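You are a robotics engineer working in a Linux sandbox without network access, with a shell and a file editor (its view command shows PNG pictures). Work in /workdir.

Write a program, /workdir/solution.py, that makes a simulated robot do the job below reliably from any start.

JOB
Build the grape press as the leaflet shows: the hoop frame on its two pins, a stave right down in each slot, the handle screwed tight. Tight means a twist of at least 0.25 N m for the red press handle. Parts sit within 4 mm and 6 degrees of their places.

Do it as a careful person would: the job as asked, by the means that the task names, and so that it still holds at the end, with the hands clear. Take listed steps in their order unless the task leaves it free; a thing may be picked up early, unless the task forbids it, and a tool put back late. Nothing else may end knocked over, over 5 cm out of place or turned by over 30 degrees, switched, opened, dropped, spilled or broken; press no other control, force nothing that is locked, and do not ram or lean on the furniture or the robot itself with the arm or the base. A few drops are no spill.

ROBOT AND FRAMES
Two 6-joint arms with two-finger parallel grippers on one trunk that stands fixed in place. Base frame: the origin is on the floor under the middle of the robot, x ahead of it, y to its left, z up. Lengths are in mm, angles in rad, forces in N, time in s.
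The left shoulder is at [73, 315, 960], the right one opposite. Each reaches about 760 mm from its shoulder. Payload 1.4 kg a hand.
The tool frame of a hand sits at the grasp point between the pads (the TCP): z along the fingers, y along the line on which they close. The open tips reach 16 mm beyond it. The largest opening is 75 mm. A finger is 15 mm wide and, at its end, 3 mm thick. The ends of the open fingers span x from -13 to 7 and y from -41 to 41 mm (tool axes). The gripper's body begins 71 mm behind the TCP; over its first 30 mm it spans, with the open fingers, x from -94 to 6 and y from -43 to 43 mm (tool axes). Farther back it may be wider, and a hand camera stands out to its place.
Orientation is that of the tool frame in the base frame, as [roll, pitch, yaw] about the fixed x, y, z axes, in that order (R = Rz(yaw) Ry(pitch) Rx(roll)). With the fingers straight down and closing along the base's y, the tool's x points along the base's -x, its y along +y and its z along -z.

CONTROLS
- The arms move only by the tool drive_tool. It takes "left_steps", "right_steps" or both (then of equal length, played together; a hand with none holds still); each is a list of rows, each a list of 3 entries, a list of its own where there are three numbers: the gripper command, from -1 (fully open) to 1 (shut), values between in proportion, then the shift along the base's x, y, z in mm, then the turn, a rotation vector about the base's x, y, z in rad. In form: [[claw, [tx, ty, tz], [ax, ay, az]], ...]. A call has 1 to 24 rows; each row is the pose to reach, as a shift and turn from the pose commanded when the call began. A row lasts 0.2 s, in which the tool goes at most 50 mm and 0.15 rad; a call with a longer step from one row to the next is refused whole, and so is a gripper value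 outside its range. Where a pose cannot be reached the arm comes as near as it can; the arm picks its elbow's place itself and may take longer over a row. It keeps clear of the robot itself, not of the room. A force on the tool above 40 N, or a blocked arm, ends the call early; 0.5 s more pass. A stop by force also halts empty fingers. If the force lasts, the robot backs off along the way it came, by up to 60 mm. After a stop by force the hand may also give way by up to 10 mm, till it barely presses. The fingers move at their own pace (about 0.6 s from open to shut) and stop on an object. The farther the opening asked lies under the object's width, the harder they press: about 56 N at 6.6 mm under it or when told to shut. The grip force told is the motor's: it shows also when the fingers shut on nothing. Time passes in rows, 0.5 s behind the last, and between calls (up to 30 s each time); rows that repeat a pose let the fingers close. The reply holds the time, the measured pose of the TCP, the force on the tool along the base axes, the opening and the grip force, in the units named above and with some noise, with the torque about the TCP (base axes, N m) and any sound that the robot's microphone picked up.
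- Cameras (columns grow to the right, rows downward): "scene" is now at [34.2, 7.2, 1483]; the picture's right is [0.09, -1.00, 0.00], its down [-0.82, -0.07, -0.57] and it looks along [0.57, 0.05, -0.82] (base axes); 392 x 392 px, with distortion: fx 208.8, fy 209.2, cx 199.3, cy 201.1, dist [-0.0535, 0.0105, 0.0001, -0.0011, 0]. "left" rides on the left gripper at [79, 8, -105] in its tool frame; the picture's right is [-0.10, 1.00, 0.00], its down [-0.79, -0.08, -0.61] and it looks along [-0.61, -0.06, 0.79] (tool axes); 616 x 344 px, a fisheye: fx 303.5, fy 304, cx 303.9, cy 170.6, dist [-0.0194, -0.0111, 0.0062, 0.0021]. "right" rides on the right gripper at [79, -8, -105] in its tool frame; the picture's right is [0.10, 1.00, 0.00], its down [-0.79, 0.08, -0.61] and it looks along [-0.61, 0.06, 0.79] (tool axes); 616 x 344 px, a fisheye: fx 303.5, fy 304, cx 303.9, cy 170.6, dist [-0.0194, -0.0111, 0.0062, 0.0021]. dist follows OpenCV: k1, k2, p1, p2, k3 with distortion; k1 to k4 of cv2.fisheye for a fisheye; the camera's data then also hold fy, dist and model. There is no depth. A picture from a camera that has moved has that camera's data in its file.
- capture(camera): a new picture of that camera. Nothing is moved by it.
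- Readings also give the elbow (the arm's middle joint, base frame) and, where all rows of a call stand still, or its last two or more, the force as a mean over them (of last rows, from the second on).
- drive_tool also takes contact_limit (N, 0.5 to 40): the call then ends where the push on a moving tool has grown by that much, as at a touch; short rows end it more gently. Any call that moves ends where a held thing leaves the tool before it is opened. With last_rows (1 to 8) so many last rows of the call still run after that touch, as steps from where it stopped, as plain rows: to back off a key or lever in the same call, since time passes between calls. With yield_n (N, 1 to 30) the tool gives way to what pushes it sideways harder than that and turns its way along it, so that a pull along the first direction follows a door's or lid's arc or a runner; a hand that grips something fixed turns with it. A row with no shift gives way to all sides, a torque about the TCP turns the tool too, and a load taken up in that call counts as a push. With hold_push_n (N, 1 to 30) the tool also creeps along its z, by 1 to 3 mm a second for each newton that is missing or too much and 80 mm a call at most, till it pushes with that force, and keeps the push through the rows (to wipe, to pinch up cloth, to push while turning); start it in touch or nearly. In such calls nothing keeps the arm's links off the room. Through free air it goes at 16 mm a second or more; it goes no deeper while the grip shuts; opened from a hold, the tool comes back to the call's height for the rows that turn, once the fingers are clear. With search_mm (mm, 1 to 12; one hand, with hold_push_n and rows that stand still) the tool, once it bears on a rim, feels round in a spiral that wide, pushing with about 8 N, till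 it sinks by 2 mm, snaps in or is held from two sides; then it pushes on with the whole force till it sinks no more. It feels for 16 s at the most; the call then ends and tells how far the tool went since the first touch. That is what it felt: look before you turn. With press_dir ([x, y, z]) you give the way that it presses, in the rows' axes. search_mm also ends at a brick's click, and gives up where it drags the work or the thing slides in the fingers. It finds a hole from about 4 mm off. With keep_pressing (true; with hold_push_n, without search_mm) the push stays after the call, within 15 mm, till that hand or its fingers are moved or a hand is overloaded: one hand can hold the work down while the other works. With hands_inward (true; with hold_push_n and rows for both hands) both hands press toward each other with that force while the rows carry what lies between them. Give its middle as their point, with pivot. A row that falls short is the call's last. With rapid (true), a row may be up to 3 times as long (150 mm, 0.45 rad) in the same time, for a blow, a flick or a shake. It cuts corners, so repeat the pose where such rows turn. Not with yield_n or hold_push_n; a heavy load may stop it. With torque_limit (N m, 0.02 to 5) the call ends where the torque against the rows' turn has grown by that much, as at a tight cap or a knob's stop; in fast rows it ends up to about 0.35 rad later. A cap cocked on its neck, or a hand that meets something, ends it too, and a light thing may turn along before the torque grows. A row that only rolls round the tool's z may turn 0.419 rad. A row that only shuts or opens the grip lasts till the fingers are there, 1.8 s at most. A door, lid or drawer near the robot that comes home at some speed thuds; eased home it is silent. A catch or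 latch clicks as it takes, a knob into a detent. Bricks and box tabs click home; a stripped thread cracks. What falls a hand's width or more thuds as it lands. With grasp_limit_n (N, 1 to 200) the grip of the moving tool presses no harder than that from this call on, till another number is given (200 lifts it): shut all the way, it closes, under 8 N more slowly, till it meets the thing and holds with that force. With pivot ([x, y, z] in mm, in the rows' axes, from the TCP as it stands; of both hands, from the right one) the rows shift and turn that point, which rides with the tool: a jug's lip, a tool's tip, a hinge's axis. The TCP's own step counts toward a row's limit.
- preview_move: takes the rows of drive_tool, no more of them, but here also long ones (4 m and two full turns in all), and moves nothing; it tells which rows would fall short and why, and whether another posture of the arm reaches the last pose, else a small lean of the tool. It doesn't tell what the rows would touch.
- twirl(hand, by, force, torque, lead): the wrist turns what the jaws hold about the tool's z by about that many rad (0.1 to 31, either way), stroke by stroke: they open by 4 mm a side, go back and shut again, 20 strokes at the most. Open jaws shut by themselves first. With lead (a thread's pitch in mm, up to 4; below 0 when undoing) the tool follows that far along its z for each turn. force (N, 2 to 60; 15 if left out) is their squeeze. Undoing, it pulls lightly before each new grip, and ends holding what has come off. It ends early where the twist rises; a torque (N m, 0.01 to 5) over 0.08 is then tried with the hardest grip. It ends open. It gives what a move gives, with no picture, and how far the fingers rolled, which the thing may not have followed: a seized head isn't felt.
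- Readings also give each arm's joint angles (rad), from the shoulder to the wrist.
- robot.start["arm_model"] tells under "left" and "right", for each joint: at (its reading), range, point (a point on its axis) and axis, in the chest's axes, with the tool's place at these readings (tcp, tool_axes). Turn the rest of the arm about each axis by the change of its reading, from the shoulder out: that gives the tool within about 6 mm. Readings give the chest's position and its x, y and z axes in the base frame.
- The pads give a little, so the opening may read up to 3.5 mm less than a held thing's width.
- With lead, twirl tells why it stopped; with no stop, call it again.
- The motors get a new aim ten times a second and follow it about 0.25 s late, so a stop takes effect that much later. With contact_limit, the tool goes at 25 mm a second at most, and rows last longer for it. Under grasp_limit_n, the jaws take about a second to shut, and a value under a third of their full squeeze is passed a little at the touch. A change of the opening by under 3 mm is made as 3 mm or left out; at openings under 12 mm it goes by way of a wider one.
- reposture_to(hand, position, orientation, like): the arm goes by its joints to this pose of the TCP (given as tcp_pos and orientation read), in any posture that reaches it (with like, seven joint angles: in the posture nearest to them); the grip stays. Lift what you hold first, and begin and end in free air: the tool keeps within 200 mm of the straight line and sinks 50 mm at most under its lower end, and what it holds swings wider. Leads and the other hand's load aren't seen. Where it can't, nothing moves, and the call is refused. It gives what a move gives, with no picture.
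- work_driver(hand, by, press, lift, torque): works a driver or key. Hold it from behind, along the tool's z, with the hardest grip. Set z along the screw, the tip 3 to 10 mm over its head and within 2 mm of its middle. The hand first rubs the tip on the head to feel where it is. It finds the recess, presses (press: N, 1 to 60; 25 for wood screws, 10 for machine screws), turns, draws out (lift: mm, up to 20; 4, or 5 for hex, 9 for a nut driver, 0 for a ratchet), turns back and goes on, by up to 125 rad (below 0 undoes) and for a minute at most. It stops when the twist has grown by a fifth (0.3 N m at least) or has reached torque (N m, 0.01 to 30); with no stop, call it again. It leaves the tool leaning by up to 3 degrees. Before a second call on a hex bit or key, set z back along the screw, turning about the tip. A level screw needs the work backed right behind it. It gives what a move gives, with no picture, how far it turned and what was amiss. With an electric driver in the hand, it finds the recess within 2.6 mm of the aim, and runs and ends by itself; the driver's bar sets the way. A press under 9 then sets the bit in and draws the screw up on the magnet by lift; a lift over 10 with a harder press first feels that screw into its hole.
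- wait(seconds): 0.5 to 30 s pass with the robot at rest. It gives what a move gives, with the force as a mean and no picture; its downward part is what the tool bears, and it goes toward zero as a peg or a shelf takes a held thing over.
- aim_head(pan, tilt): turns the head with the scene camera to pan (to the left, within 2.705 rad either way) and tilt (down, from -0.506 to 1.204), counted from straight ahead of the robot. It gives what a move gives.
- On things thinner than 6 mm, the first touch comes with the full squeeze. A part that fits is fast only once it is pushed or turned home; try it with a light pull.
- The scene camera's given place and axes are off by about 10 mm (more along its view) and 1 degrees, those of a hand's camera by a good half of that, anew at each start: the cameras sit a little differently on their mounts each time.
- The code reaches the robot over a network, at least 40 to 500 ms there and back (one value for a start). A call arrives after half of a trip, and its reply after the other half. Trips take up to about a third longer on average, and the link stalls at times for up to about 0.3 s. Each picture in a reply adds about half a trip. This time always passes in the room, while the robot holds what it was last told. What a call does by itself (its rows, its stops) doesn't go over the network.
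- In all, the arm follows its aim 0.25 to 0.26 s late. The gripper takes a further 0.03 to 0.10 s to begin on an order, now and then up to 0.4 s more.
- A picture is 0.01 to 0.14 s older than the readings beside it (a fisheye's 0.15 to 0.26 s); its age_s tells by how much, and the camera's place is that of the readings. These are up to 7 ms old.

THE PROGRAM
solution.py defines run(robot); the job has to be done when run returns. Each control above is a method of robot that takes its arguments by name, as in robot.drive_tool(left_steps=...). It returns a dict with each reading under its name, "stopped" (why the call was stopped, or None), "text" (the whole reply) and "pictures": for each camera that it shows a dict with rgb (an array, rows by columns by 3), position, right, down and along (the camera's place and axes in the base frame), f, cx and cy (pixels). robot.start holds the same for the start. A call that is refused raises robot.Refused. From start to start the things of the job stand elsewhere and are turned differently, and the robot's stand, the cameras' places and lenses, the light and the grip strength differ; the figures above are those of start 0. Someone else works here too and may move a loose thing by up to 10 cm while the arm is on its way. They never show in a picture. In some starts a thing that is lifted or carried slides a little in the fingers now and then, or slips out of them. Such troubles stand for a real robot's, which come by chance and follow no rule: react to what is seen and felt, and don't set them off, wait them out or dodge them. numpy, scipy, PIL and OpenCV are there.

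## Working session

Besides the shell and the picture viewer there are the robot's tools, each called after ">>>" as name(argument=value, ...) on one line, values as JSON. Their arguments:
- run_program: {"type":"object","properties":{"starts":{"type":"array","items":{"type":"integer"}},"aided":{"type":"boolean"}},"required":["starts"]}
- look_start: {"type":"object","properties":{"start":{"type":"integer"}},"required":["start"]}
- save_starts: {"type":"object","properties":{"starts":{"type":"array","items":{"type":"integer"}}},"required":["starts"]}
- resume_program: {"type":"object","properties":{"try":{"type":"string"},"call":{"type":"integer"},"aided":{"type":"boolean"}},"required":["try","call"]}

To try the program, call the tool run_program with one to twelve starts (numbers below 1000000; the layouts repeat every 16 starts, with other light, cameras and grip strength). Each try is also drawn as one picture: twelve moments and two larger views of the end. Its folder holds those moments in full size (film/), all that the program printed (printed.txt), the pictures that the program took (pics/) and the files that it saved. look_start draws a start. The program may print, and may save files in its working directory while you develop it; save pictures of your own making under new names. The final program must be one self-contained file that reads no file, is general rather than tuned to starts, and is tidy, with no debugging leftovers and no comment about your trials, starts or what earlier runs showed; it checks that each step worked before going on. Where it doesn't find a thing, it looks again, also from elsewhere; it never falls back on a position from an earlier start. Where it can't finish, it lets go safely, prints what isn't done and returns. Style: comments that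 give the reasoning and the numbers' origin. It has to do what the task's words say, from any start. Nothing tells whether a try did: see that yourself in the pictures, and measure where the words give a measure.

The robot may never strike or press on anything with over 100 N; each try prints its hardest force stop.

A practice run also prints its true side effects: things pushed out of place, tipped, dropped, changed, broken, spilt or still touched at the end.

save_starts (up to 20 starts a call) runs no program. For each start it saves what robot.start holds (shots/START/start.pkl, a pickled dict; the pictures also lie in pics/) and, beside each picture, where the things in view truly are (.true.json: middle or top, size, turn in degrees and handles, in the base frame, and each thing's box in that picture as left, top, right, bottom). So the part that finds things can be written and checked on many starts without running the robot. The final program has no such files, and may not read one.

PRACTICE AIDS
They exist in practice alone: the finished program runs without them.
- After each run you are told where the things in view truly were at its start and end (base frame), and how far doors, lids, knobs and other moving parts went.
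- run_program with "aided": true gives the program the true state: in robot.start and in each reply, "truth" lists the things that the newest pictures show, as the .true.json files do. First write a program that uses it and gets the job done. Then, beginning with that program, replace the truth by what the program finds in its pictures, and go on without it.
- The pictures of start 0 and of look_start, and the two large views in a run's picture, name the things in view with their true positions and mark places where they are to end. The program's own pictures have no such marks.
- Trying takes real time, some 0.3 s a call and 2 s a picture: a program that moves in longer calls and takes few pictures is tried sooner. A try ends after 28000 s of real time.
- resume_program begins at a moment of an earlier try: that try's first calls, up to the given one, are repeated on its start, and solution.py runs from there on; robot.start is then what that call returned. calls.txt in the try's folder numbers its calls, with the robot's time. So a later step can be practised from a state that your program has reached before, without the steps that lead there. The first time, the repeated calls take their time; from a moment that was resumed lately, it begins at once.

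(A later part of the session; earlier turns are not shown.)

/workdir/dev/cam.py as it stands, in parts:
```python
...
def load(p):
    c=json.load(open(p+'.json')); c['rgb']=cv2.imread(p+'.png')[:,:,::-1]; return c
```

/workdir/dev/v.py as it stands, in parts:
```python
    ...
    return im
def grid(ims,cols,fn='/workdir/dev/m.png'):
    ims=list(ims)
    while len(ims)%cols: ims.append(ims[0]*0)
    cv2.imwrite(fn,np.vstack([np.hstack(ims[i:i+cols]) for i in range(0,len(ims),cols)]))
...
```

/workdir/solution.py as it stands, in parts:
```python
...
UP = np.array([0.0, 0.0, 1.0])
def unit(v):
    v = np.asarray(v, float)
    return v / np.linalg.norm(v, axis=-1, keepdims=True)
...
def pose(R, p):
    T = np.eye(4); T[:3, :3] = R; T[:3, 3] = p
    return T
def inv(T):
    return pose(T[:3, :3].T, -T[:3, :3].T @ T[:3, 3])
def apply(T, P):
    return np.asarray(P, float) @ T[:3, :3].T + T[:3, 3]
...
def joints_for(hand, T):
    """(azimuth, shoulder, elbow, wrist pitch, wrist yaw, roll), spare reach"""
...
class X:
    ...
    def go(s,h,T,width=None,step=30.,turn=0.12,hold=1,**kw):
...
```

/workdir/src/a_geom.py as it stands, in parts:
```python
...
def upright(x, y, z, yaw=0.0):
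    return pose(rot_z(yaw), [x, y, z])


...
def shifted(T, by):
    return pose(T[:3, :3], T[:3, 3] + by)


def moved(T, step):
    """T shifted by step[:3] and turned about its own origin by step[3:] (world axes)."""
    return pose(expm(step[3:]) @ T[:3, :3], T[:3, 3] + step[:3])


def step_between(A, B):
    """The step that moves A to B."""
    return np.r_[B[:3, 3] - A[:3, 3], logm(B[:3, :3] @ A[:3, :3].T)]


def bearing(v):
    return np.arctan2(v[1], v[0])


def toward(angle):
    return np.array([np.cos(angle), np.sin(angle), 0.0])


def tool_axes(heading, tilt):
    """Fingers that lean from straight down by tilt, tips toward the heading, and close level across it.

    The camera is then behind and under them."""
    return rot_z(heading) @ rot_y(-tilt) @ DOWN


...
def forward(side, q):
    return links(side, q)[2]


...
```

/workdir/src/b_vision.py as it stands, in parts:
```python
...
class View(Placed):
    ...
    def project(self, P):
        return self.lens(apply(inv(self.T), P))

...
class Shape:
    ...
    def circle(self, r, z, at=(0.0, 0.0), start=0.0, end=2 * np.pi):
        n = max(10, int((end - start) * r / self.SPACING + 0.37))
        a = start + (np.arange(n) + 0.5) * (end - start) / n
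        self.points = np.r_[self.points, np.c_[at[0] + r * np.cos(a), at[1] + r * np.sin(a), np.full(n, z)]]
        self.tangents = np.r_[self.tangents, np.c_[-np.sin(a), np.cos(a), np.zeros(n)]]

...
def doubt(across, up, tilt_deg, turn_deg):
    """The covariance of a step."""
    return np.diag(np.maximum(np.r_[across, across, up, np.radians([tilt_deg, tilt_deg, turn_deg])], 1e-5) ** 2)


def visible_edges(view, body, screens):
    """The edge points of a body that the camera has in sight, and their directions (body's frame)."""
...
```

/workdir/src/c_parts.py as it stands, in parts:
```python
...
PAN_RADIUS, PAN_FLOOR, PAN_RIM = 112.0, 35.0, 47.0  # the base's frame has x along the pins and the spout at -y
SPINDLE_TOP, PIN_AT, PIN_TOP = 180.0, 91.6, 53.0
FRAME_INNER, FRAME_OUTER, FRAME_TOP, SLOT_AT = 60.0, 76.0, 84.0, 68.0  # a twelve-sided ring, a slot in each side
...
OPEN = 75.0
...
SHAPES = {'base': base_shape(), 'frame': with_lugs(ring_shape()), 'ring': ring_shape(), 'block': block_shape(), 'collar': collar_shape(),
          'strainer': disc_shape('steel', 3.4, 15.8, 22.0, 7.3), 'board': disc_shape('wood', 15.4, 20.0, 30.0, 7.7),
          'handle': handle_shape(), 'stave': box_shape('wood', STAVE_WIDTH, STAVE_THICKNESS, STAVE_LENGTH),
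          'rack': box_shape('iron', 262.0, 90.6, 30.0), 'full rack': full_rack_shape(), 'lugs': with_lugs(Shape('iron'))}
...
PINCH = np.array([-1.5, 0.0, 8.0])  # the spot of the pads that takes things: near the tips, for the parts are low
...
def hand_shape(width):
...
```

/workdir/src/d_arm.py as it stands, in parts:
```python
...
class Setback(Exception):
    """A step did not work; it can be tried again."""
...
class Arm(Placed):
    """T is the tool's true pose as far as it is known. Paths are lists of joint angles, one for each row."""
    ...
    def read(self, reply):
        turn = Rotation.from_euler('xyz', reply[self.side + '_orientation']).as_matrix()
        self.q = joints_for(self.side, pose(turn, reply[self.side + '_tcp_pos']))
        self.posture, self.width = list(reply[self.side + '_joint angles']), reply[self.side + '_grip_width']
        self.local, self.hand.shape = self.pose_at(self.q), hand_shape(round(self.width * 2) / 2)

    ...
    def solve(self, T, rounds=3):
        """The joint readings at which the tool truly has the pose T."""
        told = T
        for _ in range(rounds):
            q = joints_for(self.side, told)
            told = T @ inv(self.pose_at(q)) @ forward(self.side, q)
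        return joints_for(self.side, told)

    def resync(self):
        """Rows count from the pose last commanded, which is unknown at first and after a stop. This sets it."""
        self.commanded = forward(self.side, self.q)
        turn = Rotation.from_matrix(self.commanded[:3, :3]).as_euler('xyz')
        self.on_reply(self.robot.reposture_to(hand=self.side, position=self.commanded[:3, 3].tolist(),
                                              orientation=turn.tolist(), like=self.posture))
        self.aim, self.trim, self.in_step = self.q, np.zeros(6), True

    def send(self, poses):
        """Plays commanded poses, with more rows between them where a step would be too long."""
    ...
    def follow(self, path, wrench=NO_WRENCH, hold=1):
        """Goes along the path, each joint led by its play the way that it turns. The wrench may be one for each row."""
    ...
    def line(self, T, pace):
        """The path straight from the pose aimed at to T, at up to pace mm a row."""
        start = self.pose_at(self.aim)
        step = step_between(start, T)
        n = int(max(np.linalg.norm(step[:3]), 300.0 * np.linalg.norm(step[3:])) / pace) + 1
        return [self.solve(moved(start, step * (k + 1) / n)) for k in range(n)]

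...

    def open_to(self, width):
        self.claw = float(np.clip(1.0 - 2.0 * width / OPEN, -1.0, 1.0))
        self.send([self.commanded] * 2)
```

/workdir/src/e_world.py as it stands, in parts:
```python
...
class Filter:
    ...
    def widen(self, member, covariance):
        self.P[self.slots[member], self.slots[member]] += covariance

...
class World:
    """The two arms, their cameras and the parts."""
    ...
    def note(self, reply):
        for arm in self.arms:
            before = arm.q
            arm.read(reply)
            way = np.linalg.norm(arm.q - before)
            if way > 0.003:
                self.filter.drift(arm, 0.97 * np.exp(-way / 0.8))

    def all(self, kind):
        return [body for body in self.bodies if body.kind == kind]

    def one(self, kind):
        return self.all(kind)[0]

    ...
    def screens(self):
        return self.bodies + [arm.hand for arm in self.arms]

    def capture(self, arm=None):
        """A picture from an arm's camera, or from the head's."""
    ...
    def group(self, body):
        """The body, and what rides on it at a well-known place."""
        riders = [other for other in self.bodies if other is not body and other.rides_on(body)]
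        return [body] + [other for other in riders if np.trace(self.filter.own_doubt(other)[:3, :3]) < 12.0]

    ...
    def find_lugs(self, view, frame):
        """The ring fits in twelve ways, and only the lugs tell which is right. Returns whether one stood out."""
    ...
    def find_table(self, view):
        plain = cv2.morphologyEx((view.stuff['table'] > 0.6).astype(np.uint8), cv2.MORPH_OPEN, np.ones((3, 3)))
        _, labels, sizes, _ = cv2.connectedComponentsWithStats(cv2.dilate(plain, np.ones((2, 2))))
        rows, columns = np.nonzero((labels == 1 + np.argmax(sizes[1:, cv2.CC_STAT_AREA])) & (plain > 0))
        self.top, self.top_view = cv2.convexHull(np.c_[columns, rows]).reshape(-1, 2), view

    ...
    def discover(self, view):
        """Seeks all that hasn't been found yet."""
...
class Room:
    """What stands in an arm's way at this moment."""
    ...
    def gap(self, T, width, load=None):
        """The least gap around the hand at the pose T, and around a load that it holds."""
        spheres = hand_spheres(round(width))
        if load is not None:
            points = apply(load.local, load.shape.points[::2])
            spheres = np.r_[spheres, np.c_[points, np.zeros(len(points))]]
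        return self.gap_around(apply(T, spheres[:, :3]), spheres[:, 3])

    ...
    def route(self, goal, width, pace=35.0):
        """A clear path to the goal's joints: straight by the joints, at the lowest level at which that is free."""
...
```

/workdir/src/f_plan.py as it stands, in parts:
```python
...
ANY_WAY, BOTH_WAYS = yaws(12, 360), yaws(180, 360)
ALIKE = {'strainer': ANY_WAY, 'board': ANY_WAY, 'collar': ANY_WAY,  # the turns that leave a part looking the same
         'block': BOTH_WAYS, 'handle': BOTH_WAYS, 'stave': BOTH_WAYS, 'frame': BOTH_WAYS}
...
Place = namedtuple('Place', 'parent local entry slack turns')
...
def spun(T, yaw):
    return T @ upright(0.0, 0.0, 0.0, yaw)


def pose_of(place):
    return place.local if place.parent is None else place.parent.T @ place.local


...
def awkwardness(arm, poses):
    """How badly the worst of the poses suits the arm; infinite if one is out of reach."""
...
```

```bash
cd /workdir; sed -i 's/^TILTS = .*/TILTS = np.radians([0, 10, 18, 25, 31, 37, 42, 47, 52, 57])/' src/f_plan.py
cat > src/g_hands.py <<'E'


# ----------------------------------------------------------------------------------------------
# Handling the parts
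# ----------------------------------------------------------------------------------------------

def carried(covariance, lever):
    """The covariance of a step, told for a point that lies lever away."""
    H = np.eye(6)
    H[:3, 3:] = np.cross(np.eye(3), lever).T
    return H @ covariance @ H.T


class Hands:
    """Moving about, looking, taking and putting. One arm works at a time; the other waits aside."""

    def __init__(self, robot):
        self.world = World(robot)
        self.arms, self.parked = self.world.arms, set()

    def nearest_arm(self, point):
        return min(self.arms, key=lambda arm: np.linalg.norm((point - arm.axis)[:2]))

    def park(self, arm):
        """Folds the arm to its own side, out of the head camera's view of the job."""
        if arm not in self.parked:
            side = np.sign(arm.axis[1])
            azimuth = side * max(1.25, 1.3 + side * self.world.ahead)
            goal = joints_for(arm.side, pose(tool_axes(azimuth, 0.0), arm.axis + 230.0 * toward(azimuth) + 1020.0 * UP))
            arm.follow(Room(self.world, arm).route(goal, arm.width, pace=45.0))
            self.parked.add(arm)

    def travel(self, arm, T, opening=None, rounds=1):
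        for other in self.arms:
            if other is not arm:
                self.park(other)
        self.parked.discard(arm)
        path = Room(self.world, arm).route(arm.solve(T), max(arm.width, opening or 0.0))
        if opening is not None:
            arm.aim_grip(opening)
        arm.settle(T, path, rounds)

    def viewpoints(self, arm, target, distances=(330.0, 280.0, 400.0)):
        """Poses, the best first, from which the arm's camera sees the target between or under the fingers."""
        room, options = Room(self.world, arm), []
        for far, swing, tilt in itertools.product(distances, (0.0, -0.4, 0.4, -0.8, 0.8), (0.0, 0.2, 0.4, 0.55)):
            R = tool_axes(bearing(target - arm.axis) + swing, tilt)
            T = pose(R, target - R @ (CAMERA + far * unit([-0.4, 0.0, 0.9])))
            cost = awkwardness(arm, [T]) + 0.3 * tilt + 0.004 * abs(far - distances[0])
            if cost < np.inf and np.linalg.norm((T[:3, 3] - arm.axis)[:2]) > 230.0 and room.gap(T, OPEN) >= room.AMPLE:
                options.append((cost, swing, T))
        options.sort(key=lambda option: option[0])
        swings = [swing for _, swing, _ in options]
        return [T for k, (_, swing, T) in enumerate(options) if swing not in swings[:k]]

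    def inspect(self, arm, target, distances=(330.0, 280.0, 400.0)):
        """Goes to one viewpoint after the other, for as long as the caller wants more."""
        for T in self.viewpoints(arm, target, distances):
            self.travel(arm, T, OPEN)
            yield T

    def survey(self):
        """Finds all parts with the head's camera, and sets each arm's camera right against them."""
        world = self.world
        for arm in self.arms:
            arm.resync()
        for arm in self.arms:
            self.park(arm)
        view = world.capture()
        world.find_table(view)
        world.discover(view)
        if not world.all('base'):
            raise Setback('the base is not to be seen')
        for arm in self.arms:
            for _ in self.inspect(arm, world.one('base').at + 40.0 * UP, (380.0, 450.0, 520.0)):
                view, seen = world.look(arm)
                if world.one('base') in seen:
                    world.discover(view)
                    break

    def sight(self, arm, part):
        """Looks at a part that is about to be taken. Returns how far it is from where it was thought to be."""
        was = inv(arm.T) @ part.T
        self.world.filter.widen(part, doubt(1.0, 0.0, 0.0, 1.0))
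        if part not in self.world.look(arm, part)[1]:
            raise Setback(f'the {part.kind} is not where it was')
        return np.linalg.norm((inv(arm.T) @ part.T - was)[:3, 3])

    def take(self, part, place):
        """Takes the part with a grip that suits its place, and lifts it. Returns the Grip, or None if none suits."""
        world = self.world
        for _ in range(4):
            grip = choose_grip(world, self.arms, part, place)
            if grip is None:
                return None
            arm, planned = grip.arm, part.T

            def tool(lift):
                return shifted(spun(part.T, grip.turn) @ grip.G, lift * UP)

            self.travel(arm, tool(55.0), grip.hold.opening)
            self.sight(arm, part)
            if np.linalg.norm(part.at - planned[:3, 3]) > 20.0:
                continue
            over = part.shape.box[1, 2] - grip.hold.tips + 9.0
            arm.settle(tool(over), arm.line(tool(over), 15.0), rounds=1)
            if self.sight(arm, part) < 10.0:
                break
        else:
            raise Setback(f'the {part.kind} does not stay put')
        arm.settle(tool(over))
        if arm.slide(-over * UP, 9.0)[2] < -4.0:
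            arm.slide(over * UP)
            raise Setback(f'the fingers came down on the {part.kind}')
        arm.open_to(0.0)
        if not -5.0 < arm.width - grip.hold.width < 3.0:
            arm.open_to(grip.hold.opening)
            arm.slide(over * UP)
            raise Setback(f'the fingers missed the {part.kind}')
        # The pads centre and square the part; along them it stays as it stood.
        slip = step_between(np.eye(4), inv(arm.T) @ spun(part.T, grip.turn) @ grip.G) * [1, 0, 1, 0, 1, 0]
        held = moved(np.eye(4), slip) @ inv(grip.G)
        world.put(part, arm.T @ held, arm, carried(np.diag([1.0, 0.4, 1.0, 0.01, 0.025, 0.01]) ** 2, held[:3, 3] - PINCH))
        arm.load = part
        arm.slide(55.0 * UP)
        self.check_load(arm)
        return grip

    def check_load(self, arm):
        """Looks, and measures how the load sits in the fingers. Returns what was seen."""
        part = arm.load
        seen = self.world.look(arm, part)[1]
        if part not in seen:
            raise Setback(f'the {part.kind} is not in the fingers as it was')
        return seen

    def bring_over(self, grip, place, lift):
        """Holds the load truly at the lift over its place."""
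        arm = grip.arm
        for _ in range(3):
            before = self.tool_over(grip, place, lift)
            self.check_load(arm)
            T = self.tool_over(grip, place, lift)
            far = np.linalg.norm(step_between(arm.T, T) * [1, 1, 1, 100, 100, 100])
            arm.settle(T, arm.line(T, 12.0) if far > 8.0 else ())
            if far < 4.0:
                break

    @staticmethod
    def tool_over(grip, place, lift):
        return shifted(spun(pose_of(place), grip.place_turn), lift * UP) @ inv(grip.arm.load.local)

    def put(self, grip, place):
        """Lowers the load into its place as far as the hand has room, and lets go."""
        world, arm, part = self.world, grip.arm, grip.arm.load
        self.travel(arm, self.tool_over(grip, place, place.entry))
        self.bring_over(grip, place, place.entry)
        room = Room(world, arm)
        lifts = [lift for lift in np.arange(place.slack, -0.1, -2.0)
                 if min(room.gap(self.tool_over(grip, place, lift - down), grip.hold.opening) for down in (0.0, -4.0)) > 2.5]
        release = min(lifts, default=place.slack)
        for k in range(5):
            if arm.slide(-26.0 * UP, 6.0)[2] > -6.0:
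                break
            arm.slide(26.0 * UP)
            self.bring_over(grip, place, place.entry)
        else:
            raise Setback(f'the {part.kind} does not go in')
        short = arm.slide((release + 26.0 - place.entry) * UP, 10.0)
        print('release', release, 'short', short)
        self.let_go(grip, place)

    def let_go(self, grip, place):
        world, arm, part = self.world, grip.arm, grip.arm.load
        above = self.tool_over(grip, place, place.entry)
        arm.load = None
        arm.follow([arm.aim])
        arm.open_to(grip.hold.opening)
        world.put(part, spun(pose_of(place), grip.place_turn), place.parent, doubt(0.6, 0.5, 0.5, 3.0))
        arm.follow(arm.line(above, 18.0))
E
cat > src/h_job.py <<'E'


# ----------------------------------------------------------------------------------------------
# The job
# ----------------------------------------------------------------------------------------------

class Job(Hands):

    def on_spindle(self, z, yaw, turns):
        entry = SPINDLE_TOP + 10.0 - z
        return Place(self.world.one('base'), upright(0.0, 0.0, z, yaw), entry, min(66.0, entry - 30.0), turns)

    def deliver(self, part, place):
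        grip = self.take(part, place)
        if grip is None:
            raise Setback('no grip')
        self.put(grip, place)

    def loose(self, kind):
        base = self.world.one('base')
        arm = self.nearest_arm(base.at)
        return sorted((part for part in self.world.all(kind) if part.parent is not base), key=lambda part: np.linalg.norm(part.at - arm.axis))

    def stack(self, kind, z, yaw=0.0):
        self.deliver(self.loose(kind)[0], self.on_spindle(z, yaw, ALIKE[kind]))

    def seat_frame(self):
        world = self.world
        frame = world.one('frame')
        arm = self.nearest_arm(frame.at)
        for _ in self.inspect(arm, frame.at + 30.0 * UP):
            if world.find_lugs(world.look(arm)[0], frame):
                break
        self.deliver(frame, Place(world.one('base'), upright(0.0, 0.0, PAN_FLOOR), 157.0, 0.0, BOTH_WAYS))

    def set_stave(self, slot):
        angle = slot * np.pi / 6
        place = Place(self.world.one('base'), upright(*(SLOT_AT * toward(angle))[:2], PAN_FLOOR, angle + np.pi / 2), FRAME_TOP + 9.0, 36.0, BOTH_WAYS)
        self.deliver(self.loose('stave')[0], place)

    def steps(self):
        return ([('survey', self.survey, ()), ('strainer', self.stack, ('strainer', 35.0)), ('board', self.stack, ('board', 57.0))]
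                + [(f'block {k + 1}', self.stack, ('block', 87.0 + 18.0 * k, k * np.pi / 2)) for k in range(3)]
                + [('frame', self.seat_frame, ())] + [(f'stave {k + 1}', self.set_stave, (k,)) for k in range(12)]
                + [('collar', self.stack, ('collar', 141.0))])


def run(robot):
    job = Job(robot)
    for name, step, arguments in job.steps():
        step(*arguments)
E
python - <<'E'
s=open('/workdir/src/d_arm.py').read()
s=s.replace('''    def open_to(self, width):
        self.claw = float(np.clip(1.0 - 2.0 * width / OPEN, -1.0, 1.0))
''','''    def aim_grip(self, width):
        """Sets the opening for the rows to come; 0 holds with the full force."""
        self.claw = float(np.clip(1.0 - 2.0 * width / OPEN, -1.0, 1.0))

    def open_to(self, width):
        self.aim_grip(width)
''')
open('/workdir/src/d_arm.py','w').write(s)
s=open('/workdir/src/c_parts.py').read()
s=s.replace("PINCH = ","CAMERA = np.array([79.0, 0.0, -105.0])\nPINCH = ")
open('/workdir/src/c_parts.py','w').write(s)
E
cat > dev/hooks.py <<'E'


# ================= development hooks (not part of the final program) =================
import pickle, time, os, sys, traceback, io
np.set_printoptions(precision=1, suppress=True, linewidth=200)
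DEV = dict(n=0, robot=None, calls=0, truth=None, clock=0.0, log=open('log.txt', 'w'))
def say(*a):
    print('%6.1f c%d' % (DEV['clock'], DEV['calls']), *a, file=DEV['log'], flush=True)
_print = print
def print(*a, **k):
    if 'file' not in k: say('PRINT', *a)
    _print(*a, **k)
class Spy:
    def __init__(s, robot): s.r = robot; s.start = robot.start; s.Refused = robot.Refused
    def __getattr__(s, name):
        f = getattr(s.r, name)
        def g(**k):
            r = f(**k); DEV['calls'] += 1; DEV['clock'] = r.get('clock', DEV['clock']); DEV['reply'] = r
            if r.get('truth'): DEV['truth'] = r['truth']
            if name == 'capture':
                pic = dict(r['pictures'][k['camera']]); DEV['pic'] = pic
            if r.get('stopped') or 'sound' in r or 'heard' in r.get('text', ''): say('REPLY', name, r.get('stopped'), {k: v for k, v in r.items() if 'sound' in k or 'heard' in k}, [l for l in r['text'].split('\n') if 'heard' in l or 'sound' in l])
            return r
        return g
def dev_draw(view, bodies, screens, s=2):
    im = cv2.resize(view.rgb[:, :, ::-1], None, fx=s, fy=s, interpolation=cv2.INTER_CUBIC); im = (255 * (im / 255.) ** .75).astype(np.uint8)
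    for b in bodies:
        P, _ = visible_edges(view, b, screens)
        for u in view.project(apply(b.T, P)): cv2.circle(im, (int(((u[0] + .5) * s - .5) * 16), int(((u[1] + .5) * s - .5) * 16)), 14, (0, 255, 0) if b.match > 0.45 else (255, 0, 255), -1, cv2.LINE_AA, 4)
    return np.ascontiguousarray(im[::-1, ::-1]) if view.fisheye else im
class Pick(pickle.Pickler):
    def persistent_id(s, o):
        if isinstance(o, Spy): return 'robot'
        if isinstance(o, Shape):
            return next(('shape ' + k for k, v in SHAPES.items() if v is o), 'hand')
        if isinstance(o, type) and globals().get(o.__name__) is o and o.__module__ == World.__module__: return 'class ' + o.__name__
        if isinstance(o, np.ndarray) and o.size > 100000: return 'none'
class Unpick(pickle.Unpickler):
    def persistent_load(s, k):
        if k == 'robot': return DEV['robot']
        if k == 'hand': return hand_shape(OPEN)
        if k == 'none': return None
        return SHAPES[k[6:]] if k.startswith('shape') else globals()[k[6:]]
def dump(o, fn):
    with open(fn, 'wb') as f: Pick(f).dump(o)
_look, _measure, _settle, _slide, _choose, _open = World.look, World.measure, Arm.settle, Arm.slide, choose_grip, Arm.open_to
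def look(self, arm, *singles, **k):
    DEV['n'] += 1; DEV['m'] = []
    view, seen = _look(self, arm, *singles, **k)
    os.makedirs('ov', exist_ok=True)
    cv2.imwrite('ov/%03d.jpg' % DEV['n'], dev_draw(view, self.bodies, self.screens()))
    say('look', DEV['n'], arm.side if arm else 'scene', ' '.join(DEV['m']))
    return view, seen
def measure(self, view, group, *a, **k):
    b = group[0]; T0 = inv(view.T) @ b.T; ok = _measure(self, view, group, *a, **k); s = step_between(view.T @ T0, b.T)
    n = sum(x.seen for x in group)
    DEV.setdefault('m', []).append('%s%s:%.2f/%d(%.1f,%.1f)' % ('' if ok else '!', b.kind[:4], sum(x.seen * x.match for x in group) / max(n, 1), n, np.linalg.norm(s[:3]), np.degrees(np.linalg.norm(s[3:]))))
    return ok
def settle(self, T, *a, **k):
    c = DEV['calls']; _settle(self, T, *a, **k); s = step_between(self.T, T)
    say('  settle', self.side, DEV['calls'] - c, 'at', self.at, 'miss', s[:3], s[3:] * 1e3, 'trim', self.trim * 1e3)
def slide(self, by, *a, **k):
    r = _slide(self, by, *a, **k); say('  slide', np.array(by), 'short', r, 'F', DEV['reply'][self.side + '_force'], 'lag', (self.aim - self.q) * 1e3); return r
def open_to(self, w):
    _open(self, w); say('  grip', w, '->', self.width, 'at', self.at)
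def choose_grip(world, arms, part, place, *a, **k):
    t = time.process_time(); g = _choose(world, arms, part, place, *a, **k)
    if g and not a and not k: say('grip', part.kind, g.arm.side, 'hold', np.array(g.hold), 'tilt %.0f' % np.degrees(np.arccos(-g.G[2, 2])), 'turns %.0f %.0f' % (np.degrees(g.turn), np.degrees(g.place_turn)), '%.1fs' % (time.process_time() - t))
    return g
World.look, World.measure, Arm.settle, Arm.slide, Arm.open_to = look, measure, settle, slide, open_to
def dev_start(robot, resume=None):
    DEV['robot'] = Spy(robot)
    if resume is None: return Job(DEV['robot']), 0
    with open(resume, 'rb') as f: job, k, DEV['calls'], DEV['n'] = Unpick(f).load()
    job.world.note(robot.start)
    return job, k
def dev_run(robot, resume=None, last=99, skip=(), then=None):
    job, first = dev_start(robot, resume)
    try:
        for k, (name, step, arguments) in enumerate(job.steps()):
            if first <= k <= last and k not in skip:
                dump((job, k, DEV['calls'], DEV['n']), 'ck%02d.pkl' % k); say('=====', k, name)
                (job.attempt(name, step, arguments) if hasattr(job, 'attempt') else step(*arguments))
        dump((job, min(last, k) + 1, DEV['calls'], DEV['n']), 'ck%02d.pkl' % (min(last, k) + 1)); say('===== end')
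        if then: then(job)
    except Exception:
        say(traceback.format_exc()); _print(traceback.format_exc()[-500:])
E
cat > dev/b.sh <<'E'
#!/bin/bash
# dev build: dev/b.sh "args of dev_run" [extra code on stdin with -]
cd /workdir; { cat src/*.py dev/hooks.py; [ "$2" = "-" ] && cat; echo "def run(robot): dev_run(robot, $1)"; } > solution.py; python -c "import ast;ast.parse(open('/workdir/solution.py').read())"
E
chmod +x dev/b.sh; dev/b.sh "last=5"
python - <<'E'
s=open('/workdir/src/e_world.py').read()
print(s.count('self.middles'))
E
```

```text
3
```

>>> run_program(starts=[7], aided=true)

```text
start 7: the program ran to its end; ended at 64 s after 23 calls; force stops 0; side effects: none; picture: runs/013_start7/film.png
truly, at the start (base frame, mm): grape press base middle [408.0, 57.0, 830.0], turned -88.0 degrees; steel strainer middle [536.0, -158.0, 751.0], turned 174.0 degrees; round pressing board middle [484.0, -389.0, 755.0], turned 129.0 degrees; pressing block middle [418.0, -136.0, 749.0], turned -83.0 degrees; pressing block middle [342.0, -186.0, 749.0], turned -107.0 degrees; pressing block middle [258.0, -170.0, 749.0], turned 64.0 degrees; brass thrust collar middle [456.0, -264.0, 751.0], turned -69.0 degrees; slotted hoop frame middle [490.0, 339.0, 782.0], turned -97.0 degrees; oak stave middle [263.0, 443.0, 802.0], turned -81.0 degrees; oak stave middle [269.0, 402.0, 802.0], turned -81.0 degrees; oak stave middle [276.0, 360.0, 802.0], turned -81.0 degrees; oak stave middle [282.0, 319.0, 802.0], turned -81.0 degrees; oak stave middle [288.0, 277.0, 802.0], turned -81.0 degrees; oak stave middle [295.0, 236.0, 802.0], turned -81.0 degrees; oak stave middle [315.0, 451.0, 802.0], turned -81.0 degrees; oak stave middle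 [321.0, 410.0, 802.0], turned -81.0 degrees
truly, at the end (base frame, mm): grape press base middle [408.0, 57.0, 830.0], turned -88.0 degrees; steel strainer middle [536.0, -158.0, 751.0], turned 174.0 degrees; round pressing board middle [484.0, -389.0, 755.0], turned 129.0 degrees; pressing block middle [418.0, -136.0, 749.0], turned -83.0 degrees; pressing block middle [342.0, -186.0, 749.0], turned -107.0 degrees; pressing block middle [258.0, -170.0, 749.0], turned 64.0 degrees; brass thrust collar middle [456.0, -264.0, 751.0], turned -69.0 degrees; slotted hoop frame middle [490.0, 339.0, 782.0], turned -97.0 degrees; oak stave middle [263.0, 443.0, 802.0], turned -81.0 degrees; oak stave middle [269.0, 402.0, 802.0], turned -81.0 degrees; oak stave middle [276.0, 360.0, 802.0], turned -81.0 degrees; oak stave middle [282.0, 319.0, 802.0], turned -81.0 degrees; oak stave middle [288.0, 277.0, 802.0], turned -81.0 degrees; oak stave middle [295.0, 236.0, 802.0], turned -81.0 degrees; oak stave middle [315.0, 451.0, 802.0], turned -81.0 degrees; oak stave middle [321.0, 410.0, 802.0], turned -81.0 degrees
                                                 ~~~~^^^^^^^^^^^^
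  File "solution.py", line 1500, in stack
    self.deliver(self.loose(kind)[0], self.on_spindle(z, yaw, ALIKE[kind]))
    ~~~~~~~~~~~~^^^^^^^^^^^^^^^^^^^^^^^^^^^^^^^^^^^^^^^^^^^^^^^^^^^^^^^^^^^
  File "solution.py", line 1489, in deliver
    grip = self.take(part, place)
  File "solution.py", line 1409, in take
    raise Setback(f'the fingers came down on the {part.kind}')
<run_path>.Setback: the fingers came down on the strainer
```

```bash
cd /workdir; cat runs/013_start7/log.txt | cut -c1-220; ls runs/013_start7 runs/013_start7/ov; cat > dev/ov.py <<'E'
import sys,cv2,numpy as np,glob
d=glob.glob('/workdir/runs/%s*'%sys.argv[1])[-1]; ims=[]
for n in sys.argv[3:]:
    im=cv2.imread('%s/ov/%03d.jpg'%(d,int(n))); k=float(sys.argv[2]); im=cv2.resize(im,None,fx=k,fy=k,interpolation=cv2.INTER_AREA); cv2.putText(im,n,(4,18),0,.6,(0,255,255),2); ims.append(im)
h=max(i.shape[0] for i in ims); w=max(i.shape[1] for i in ims); cols=min(len(ims),max(1,1900//w))
ims=[cv2.copyMakeBorder(i,0,h-i.shape[0],0,w-i.shape[1],0) for i in ims]
while len(ims)%cols: ims.append(ims[0]*0)
cv2.imwrite('/workdir/dev/m.png',np.vstack([np.hstack(ims[i:i+cols]) for i in range(0,len(ims),cols)]))
E
python dev/ov.py 013 .75 1 2 3 4; wc -l solution.py src/*
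```

```text
   0.0 c0 ===== 0 survey
  30.9 c8   settle left 2 at [286.4 146.8 971.7] miss [0.1 0.  2.1] [-3.8 -8.3  2.6] trim [-0.9 -8.2  0.1 -1.   2.7  2.7]
  30.9 c9 look 1 left hand:0.91/100(9.6,1.0) base:0.87/516(15.3,2.0) fram:0.65/688(1.6,0.9) bloc:0.91/163(0.5,0.4) stra:0.84/199(1.1,0.0) bloc:0.95/138(0.3,0.6) bloc:0.96/163(0.2,0.7)
  46.0 c13   settle right 2 at [306.5 -58.9 972.8] miss [-0.2 -0.1  1. ] [-0.3 -1.7 -0.6] trim [ 1.1 -1.9 -1.7  2.6 -2.  -1. ]
  46.0 c14 look 2 right hand:0.96/98(2.7,0.4) base:0.93/505(27.4,3.5) rack:0.80/1093(1.5,0.5) bloc:0.98/60(2.0,0.2) stra:0.92/198(1.4,0.2)
  46.0 c14 ===== 1 strainer
  46.0 c14 grip strainer right hold [ 0.   0.   0.   7.  31.6 50. ] tilt 25 turns 12 132 0.3s
  51.3 c15   settle right 1 at [ 536.1 -161.3  820.8] miss [-0.1  0.3 -1.3] [-1.3  3.5  1.1] trim [ 2.   3.1 -5.6  5.2 -2.1 -0.9]
  51.3 c16 look 3 right base:0.85/135(3.2,0.1) stra:0.90/166(1.4,1.8)
  54.3 c17   settle right 1 at [ 534.5 -159.3  787. ] miss [ 1.3 -0.5  1.5] [ 0.5 -5.3 -4.4] trim [ 0.8  0.3 -5.9  3.2 -4.4 -3.3]
  54.3 c18 look 4 right base:0.75/122(0.2,0.0) stra:0.85/189(0.5,1.2)
  60.3 c21   settle right 3 at [ 533.1 -160.3  787.5] miss [2.4 0.9 1.1] [  4.2 -12.5   0.4] trim [ -0.8  -8.3   2.  -10.1   3.3   0.8]
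  62.0 c22   slide [ -0.  -0. -24.] short [-3.2 -1.3 -4.5] F [0.2, -0.3, 0.7] lag [ 0.4  8.2  1.1  6.2 -2.9 -1. ]
  63.6 c23   slide [ 0.  0. 24.] short [-1.7 -1.4 -2. ] F [-0.2, -0.6, -0.9] lag [-0.5  5.3 -4.1 11.2 -3.8 -1.8]
  63.6 c23 Traceback (most recent call last):
  File "solution.py", line 1609, in dev_run
    (job.attempt(name, step, arguments) if hasattr(job, 'attempt') else step(*arguments))
                                                                        ~~~~^^^^^^^^^^^^
  File "solution.py", line 1500, in stack
    self.deliver(self.loose(kind)[0], self.on_spindle(z, yaw, ALIKE[kind]))
    ~~~~~~~~~~~~^^^^^^^^^^^^^^^^^^^^^^^^^^^^^^^^^^^^^^^^^^^^^^^^^^^^^^^^^^^
  File "solution.py", line 1489, in deliver
    grip = self.take(part, place)
  File "solution.py", line 1409, in take
    raise Setback(f'the fingers came down on the {part.kind}')
<run_path>.Setback: the fingers came down on the strainer

runs/013_start7:
calls.txt
ck00.pkl
ck01.pkl
film
film.png
log.txt
ov
pics
printed.txt
solution.py

runs/013_start7/ov:
001.jpg
002.jpg
003.jpg
004.jpg
  1614 solution.py
   161 src/a_geom.py
   441 src/b_vision.py
   174 src/c_parts.py
   149 src/d_arm.py
   279 src/e_world.py
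    91 src/f_plan.py
   180 src/g_hands.py
    51 src/h_job.py
  3140 total
```

View /workdir/dev/m.png

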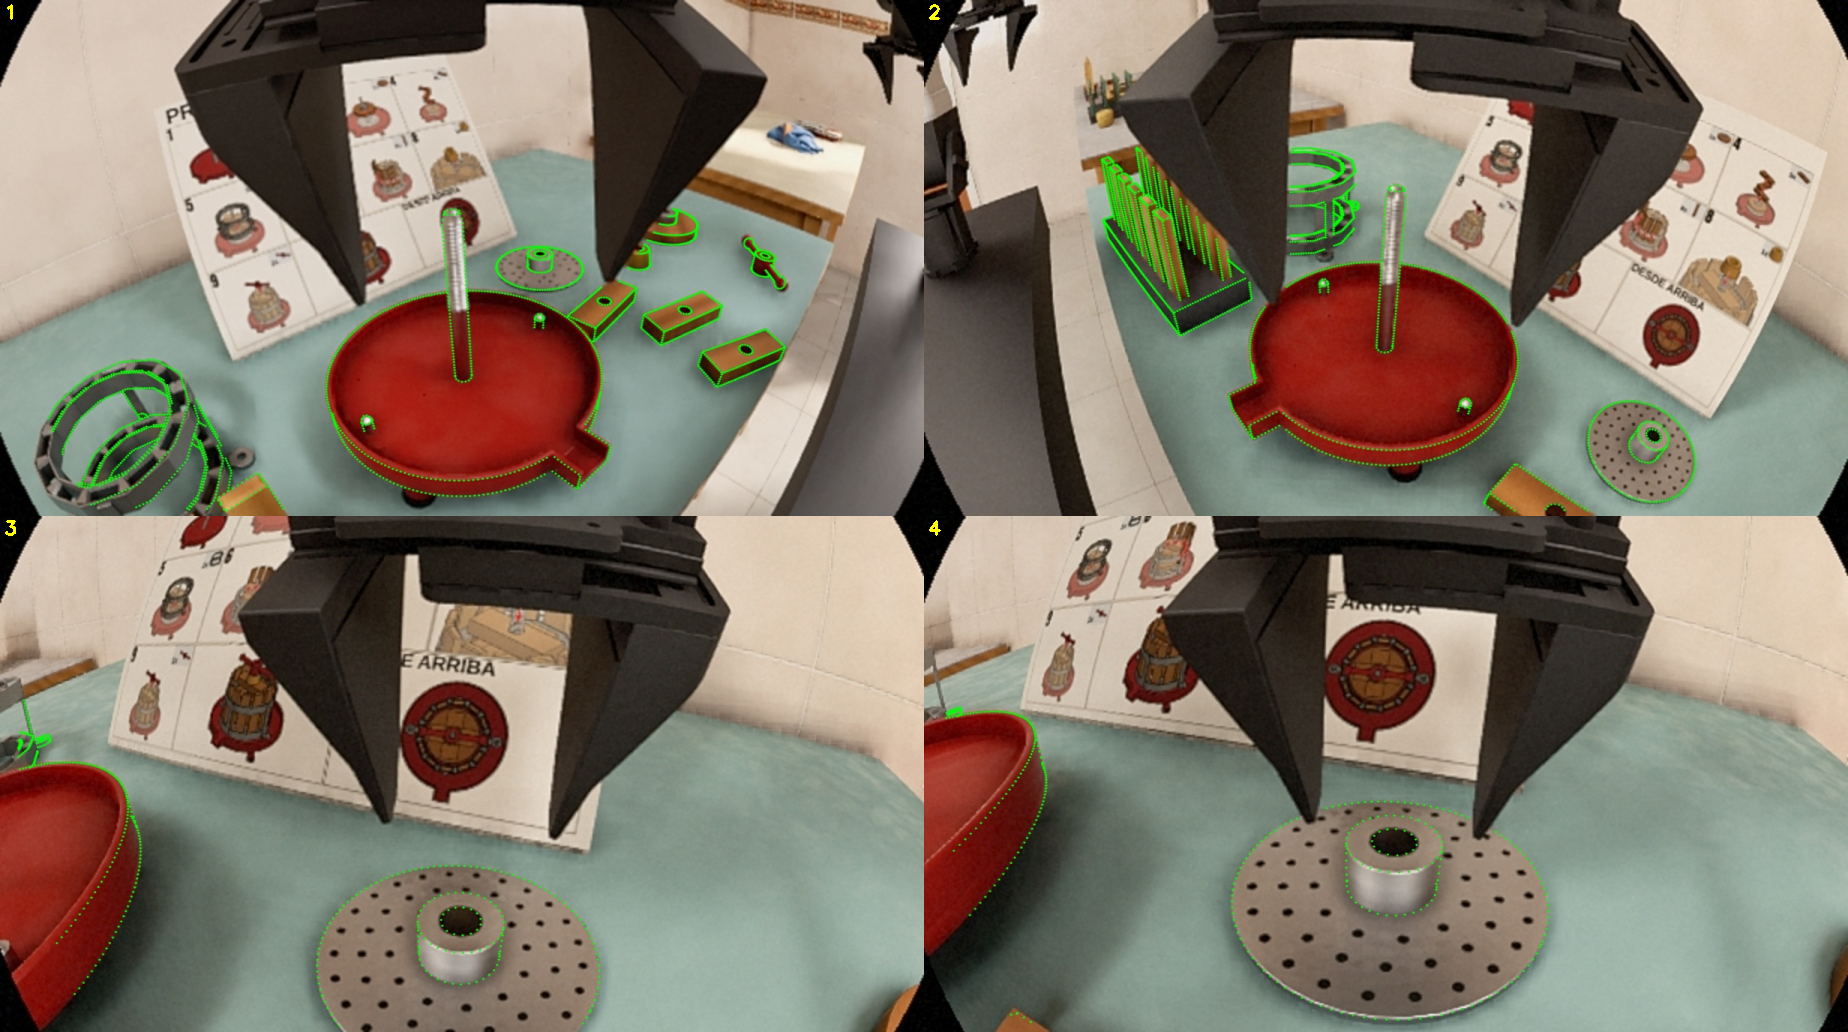

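```bash
cd /workdir; dev/b.sh "last=-1, then=exp" - <<'E'
def exp(job):
    w=job.world; arm=w.arms[1]; rng=np.random.default_rng(0)
    for a in w.arms: a.resync()
    job.park(w.arms[0])
    for r,t,z in ((480,.45,880),(560,.7,960),(380,.15,900)):
        q=joints_for('right',pose(tool_axes(-.2,t),arm.axis+r*toward(-.3)+z*UP))
        q0=arm.aim; n=int(np.abs(q-q0).max()/.07)+3
        arm.follow([q0+(q-q0)*k/n for k in range(1,n+1)])
        way=np.sign(joints_for('right',shifted(forward('right',q),-10*UP))-q); way[[0,4,5]]=1
        say('pose',r,t,z,q*57.3,way,'dq/10mm',(joints_for('right',shifted(forward('right',q),-10*UP))-q)*1e3)
        for name,up,shares in (('A',[9,2,3,4,6,6],(1,1,.4,0,0)),('B',[10,10,10,10,8,8],(1,1,.4,0,0)),('C',[10,10,10,10,8,8],(1,1,.75,.5,.25,0,0)),('D',[12,20,20,20,12,12],(1,1,.7,.4,.15,0,0))):
            up=np.array(up)*1e-3
            for k in range(4):
                d=rng.uniform(-2e-3,2e-3,6)
                rows=[q+d+way*(-s*up+(PLAY if i>1 else -PLAY)) for i,s in enumerate(shares)]
                arm.send([forward('right',x) for x in rows])
                say(name,(rows[-1]-arm.q)*way*1e3)
        # static test: small steps one way, then back
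        for k in list(range(0,13,2))+list(range(8,-37,-4)):
            c=q+way*(PLAY+k*1e-3); arm.send([forward('right',c)]*2); say('S',k,(c-arm.q)*way*1e3,'pos',(arm.q-q)*way*1e3)
        arm.aim=q
E
```

```text
(no output)
```

>>> run_program(starts=[7])

```text
start 7: the program ran to its end; ended at 182 s after 111 calls; force stops 0; side effects: none; picture: runs/014_start7/film.png
truly, at the start (base frame, mm): grape press base middle [408.0, 57.0, 830.0], turned -88.0 degrees; steel strainer middle [536.0, -158.0, 751.0], turned 174.0 degrees; round pressing board middle [484.0, -389.0, 755.0], turned 129.0 degrees; pressing block middle [418.0, -136.0, 749.0], turned -83.0 degrees; pressing block middle [342.0, -186.0, 749.0], turned -107.0 degrees; pressing block middle [258.0, -170.0, 749.0], turned 64.0 degrees; brass thrust collar middle [456.0, -264.0, 751.0], turned -69.0 degrees; slotted hoop frame middle [490.0, 339.0, 782.0], turned -97.0 degrees; oak stave middle [263.0, 443.0, 802.0], turned -81.0 degrees; oak stave middle [269.0, 402.0, 802.0], turned -81.0 degrees; oak stave middle [276.0, 360.0, 802.0], turned -81.0 degrees; oak stave middle [282.0, 319.0, 802.0], turned -81.0 degrees; oak stave middle [288.0, 277.0, 802.0], turned -81.0 degrees; oak stave middle [295.0, 236.0, 802.0], turned -81.0 degrees; oak stave middle [315.0, 451.0, 802.0], turned -81.0 degrees; oak stave middle [321.0, 410.0, 802.0], turned -81.0 degrees
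truly, at the end (base frame, mm): grape press base middle [408.0, 57.0, 830.0], turned -88.0 degrees; steel strainer middle [536.0, -158.0, 751.0], turned 174.0 degrees; round pressing board middle [484.0, -389.0, 755.0], turned 129.0 degrees; pressing block middle [418.0, -136.0, 749.0], turned -83.0 degrees; pressing block middle [342.0, -186.0, 749.0], turned -107.0 degrees; pressing block middle [258.0, -170.0, 749.0], turned 64.0 degrees; brass thrust collar middle [456.0, -264.0, 751.0], turned -69.0 degrees; slotted hoop frame middle [490.0, 339.0, 782.0], turned -97.0 degrees; oak stave middle [263.0, 443.0, 802.0], turned -81.0 degrees; oak stave middle [269.0, 402.0, 802.0], turned -81.0 degrees; oak stave middle [276.0, 360.0, 802.0], turned -81.0 degrees; oak stave middle [282.0, 319.0, 802.0], turned -81.0 degrees; oak stave middle [288.0, 277.0, 802.0], turned -81.0 degrees; oak stave middle [295.0, 236.0, 802.0], turned -81.0 degrees; oak stave middle [315.0, 451.0, 802.0], turned -81.0 degrees; oak stave middle [321.0, 410.0, 802.0], turned -81.0 degrees
```

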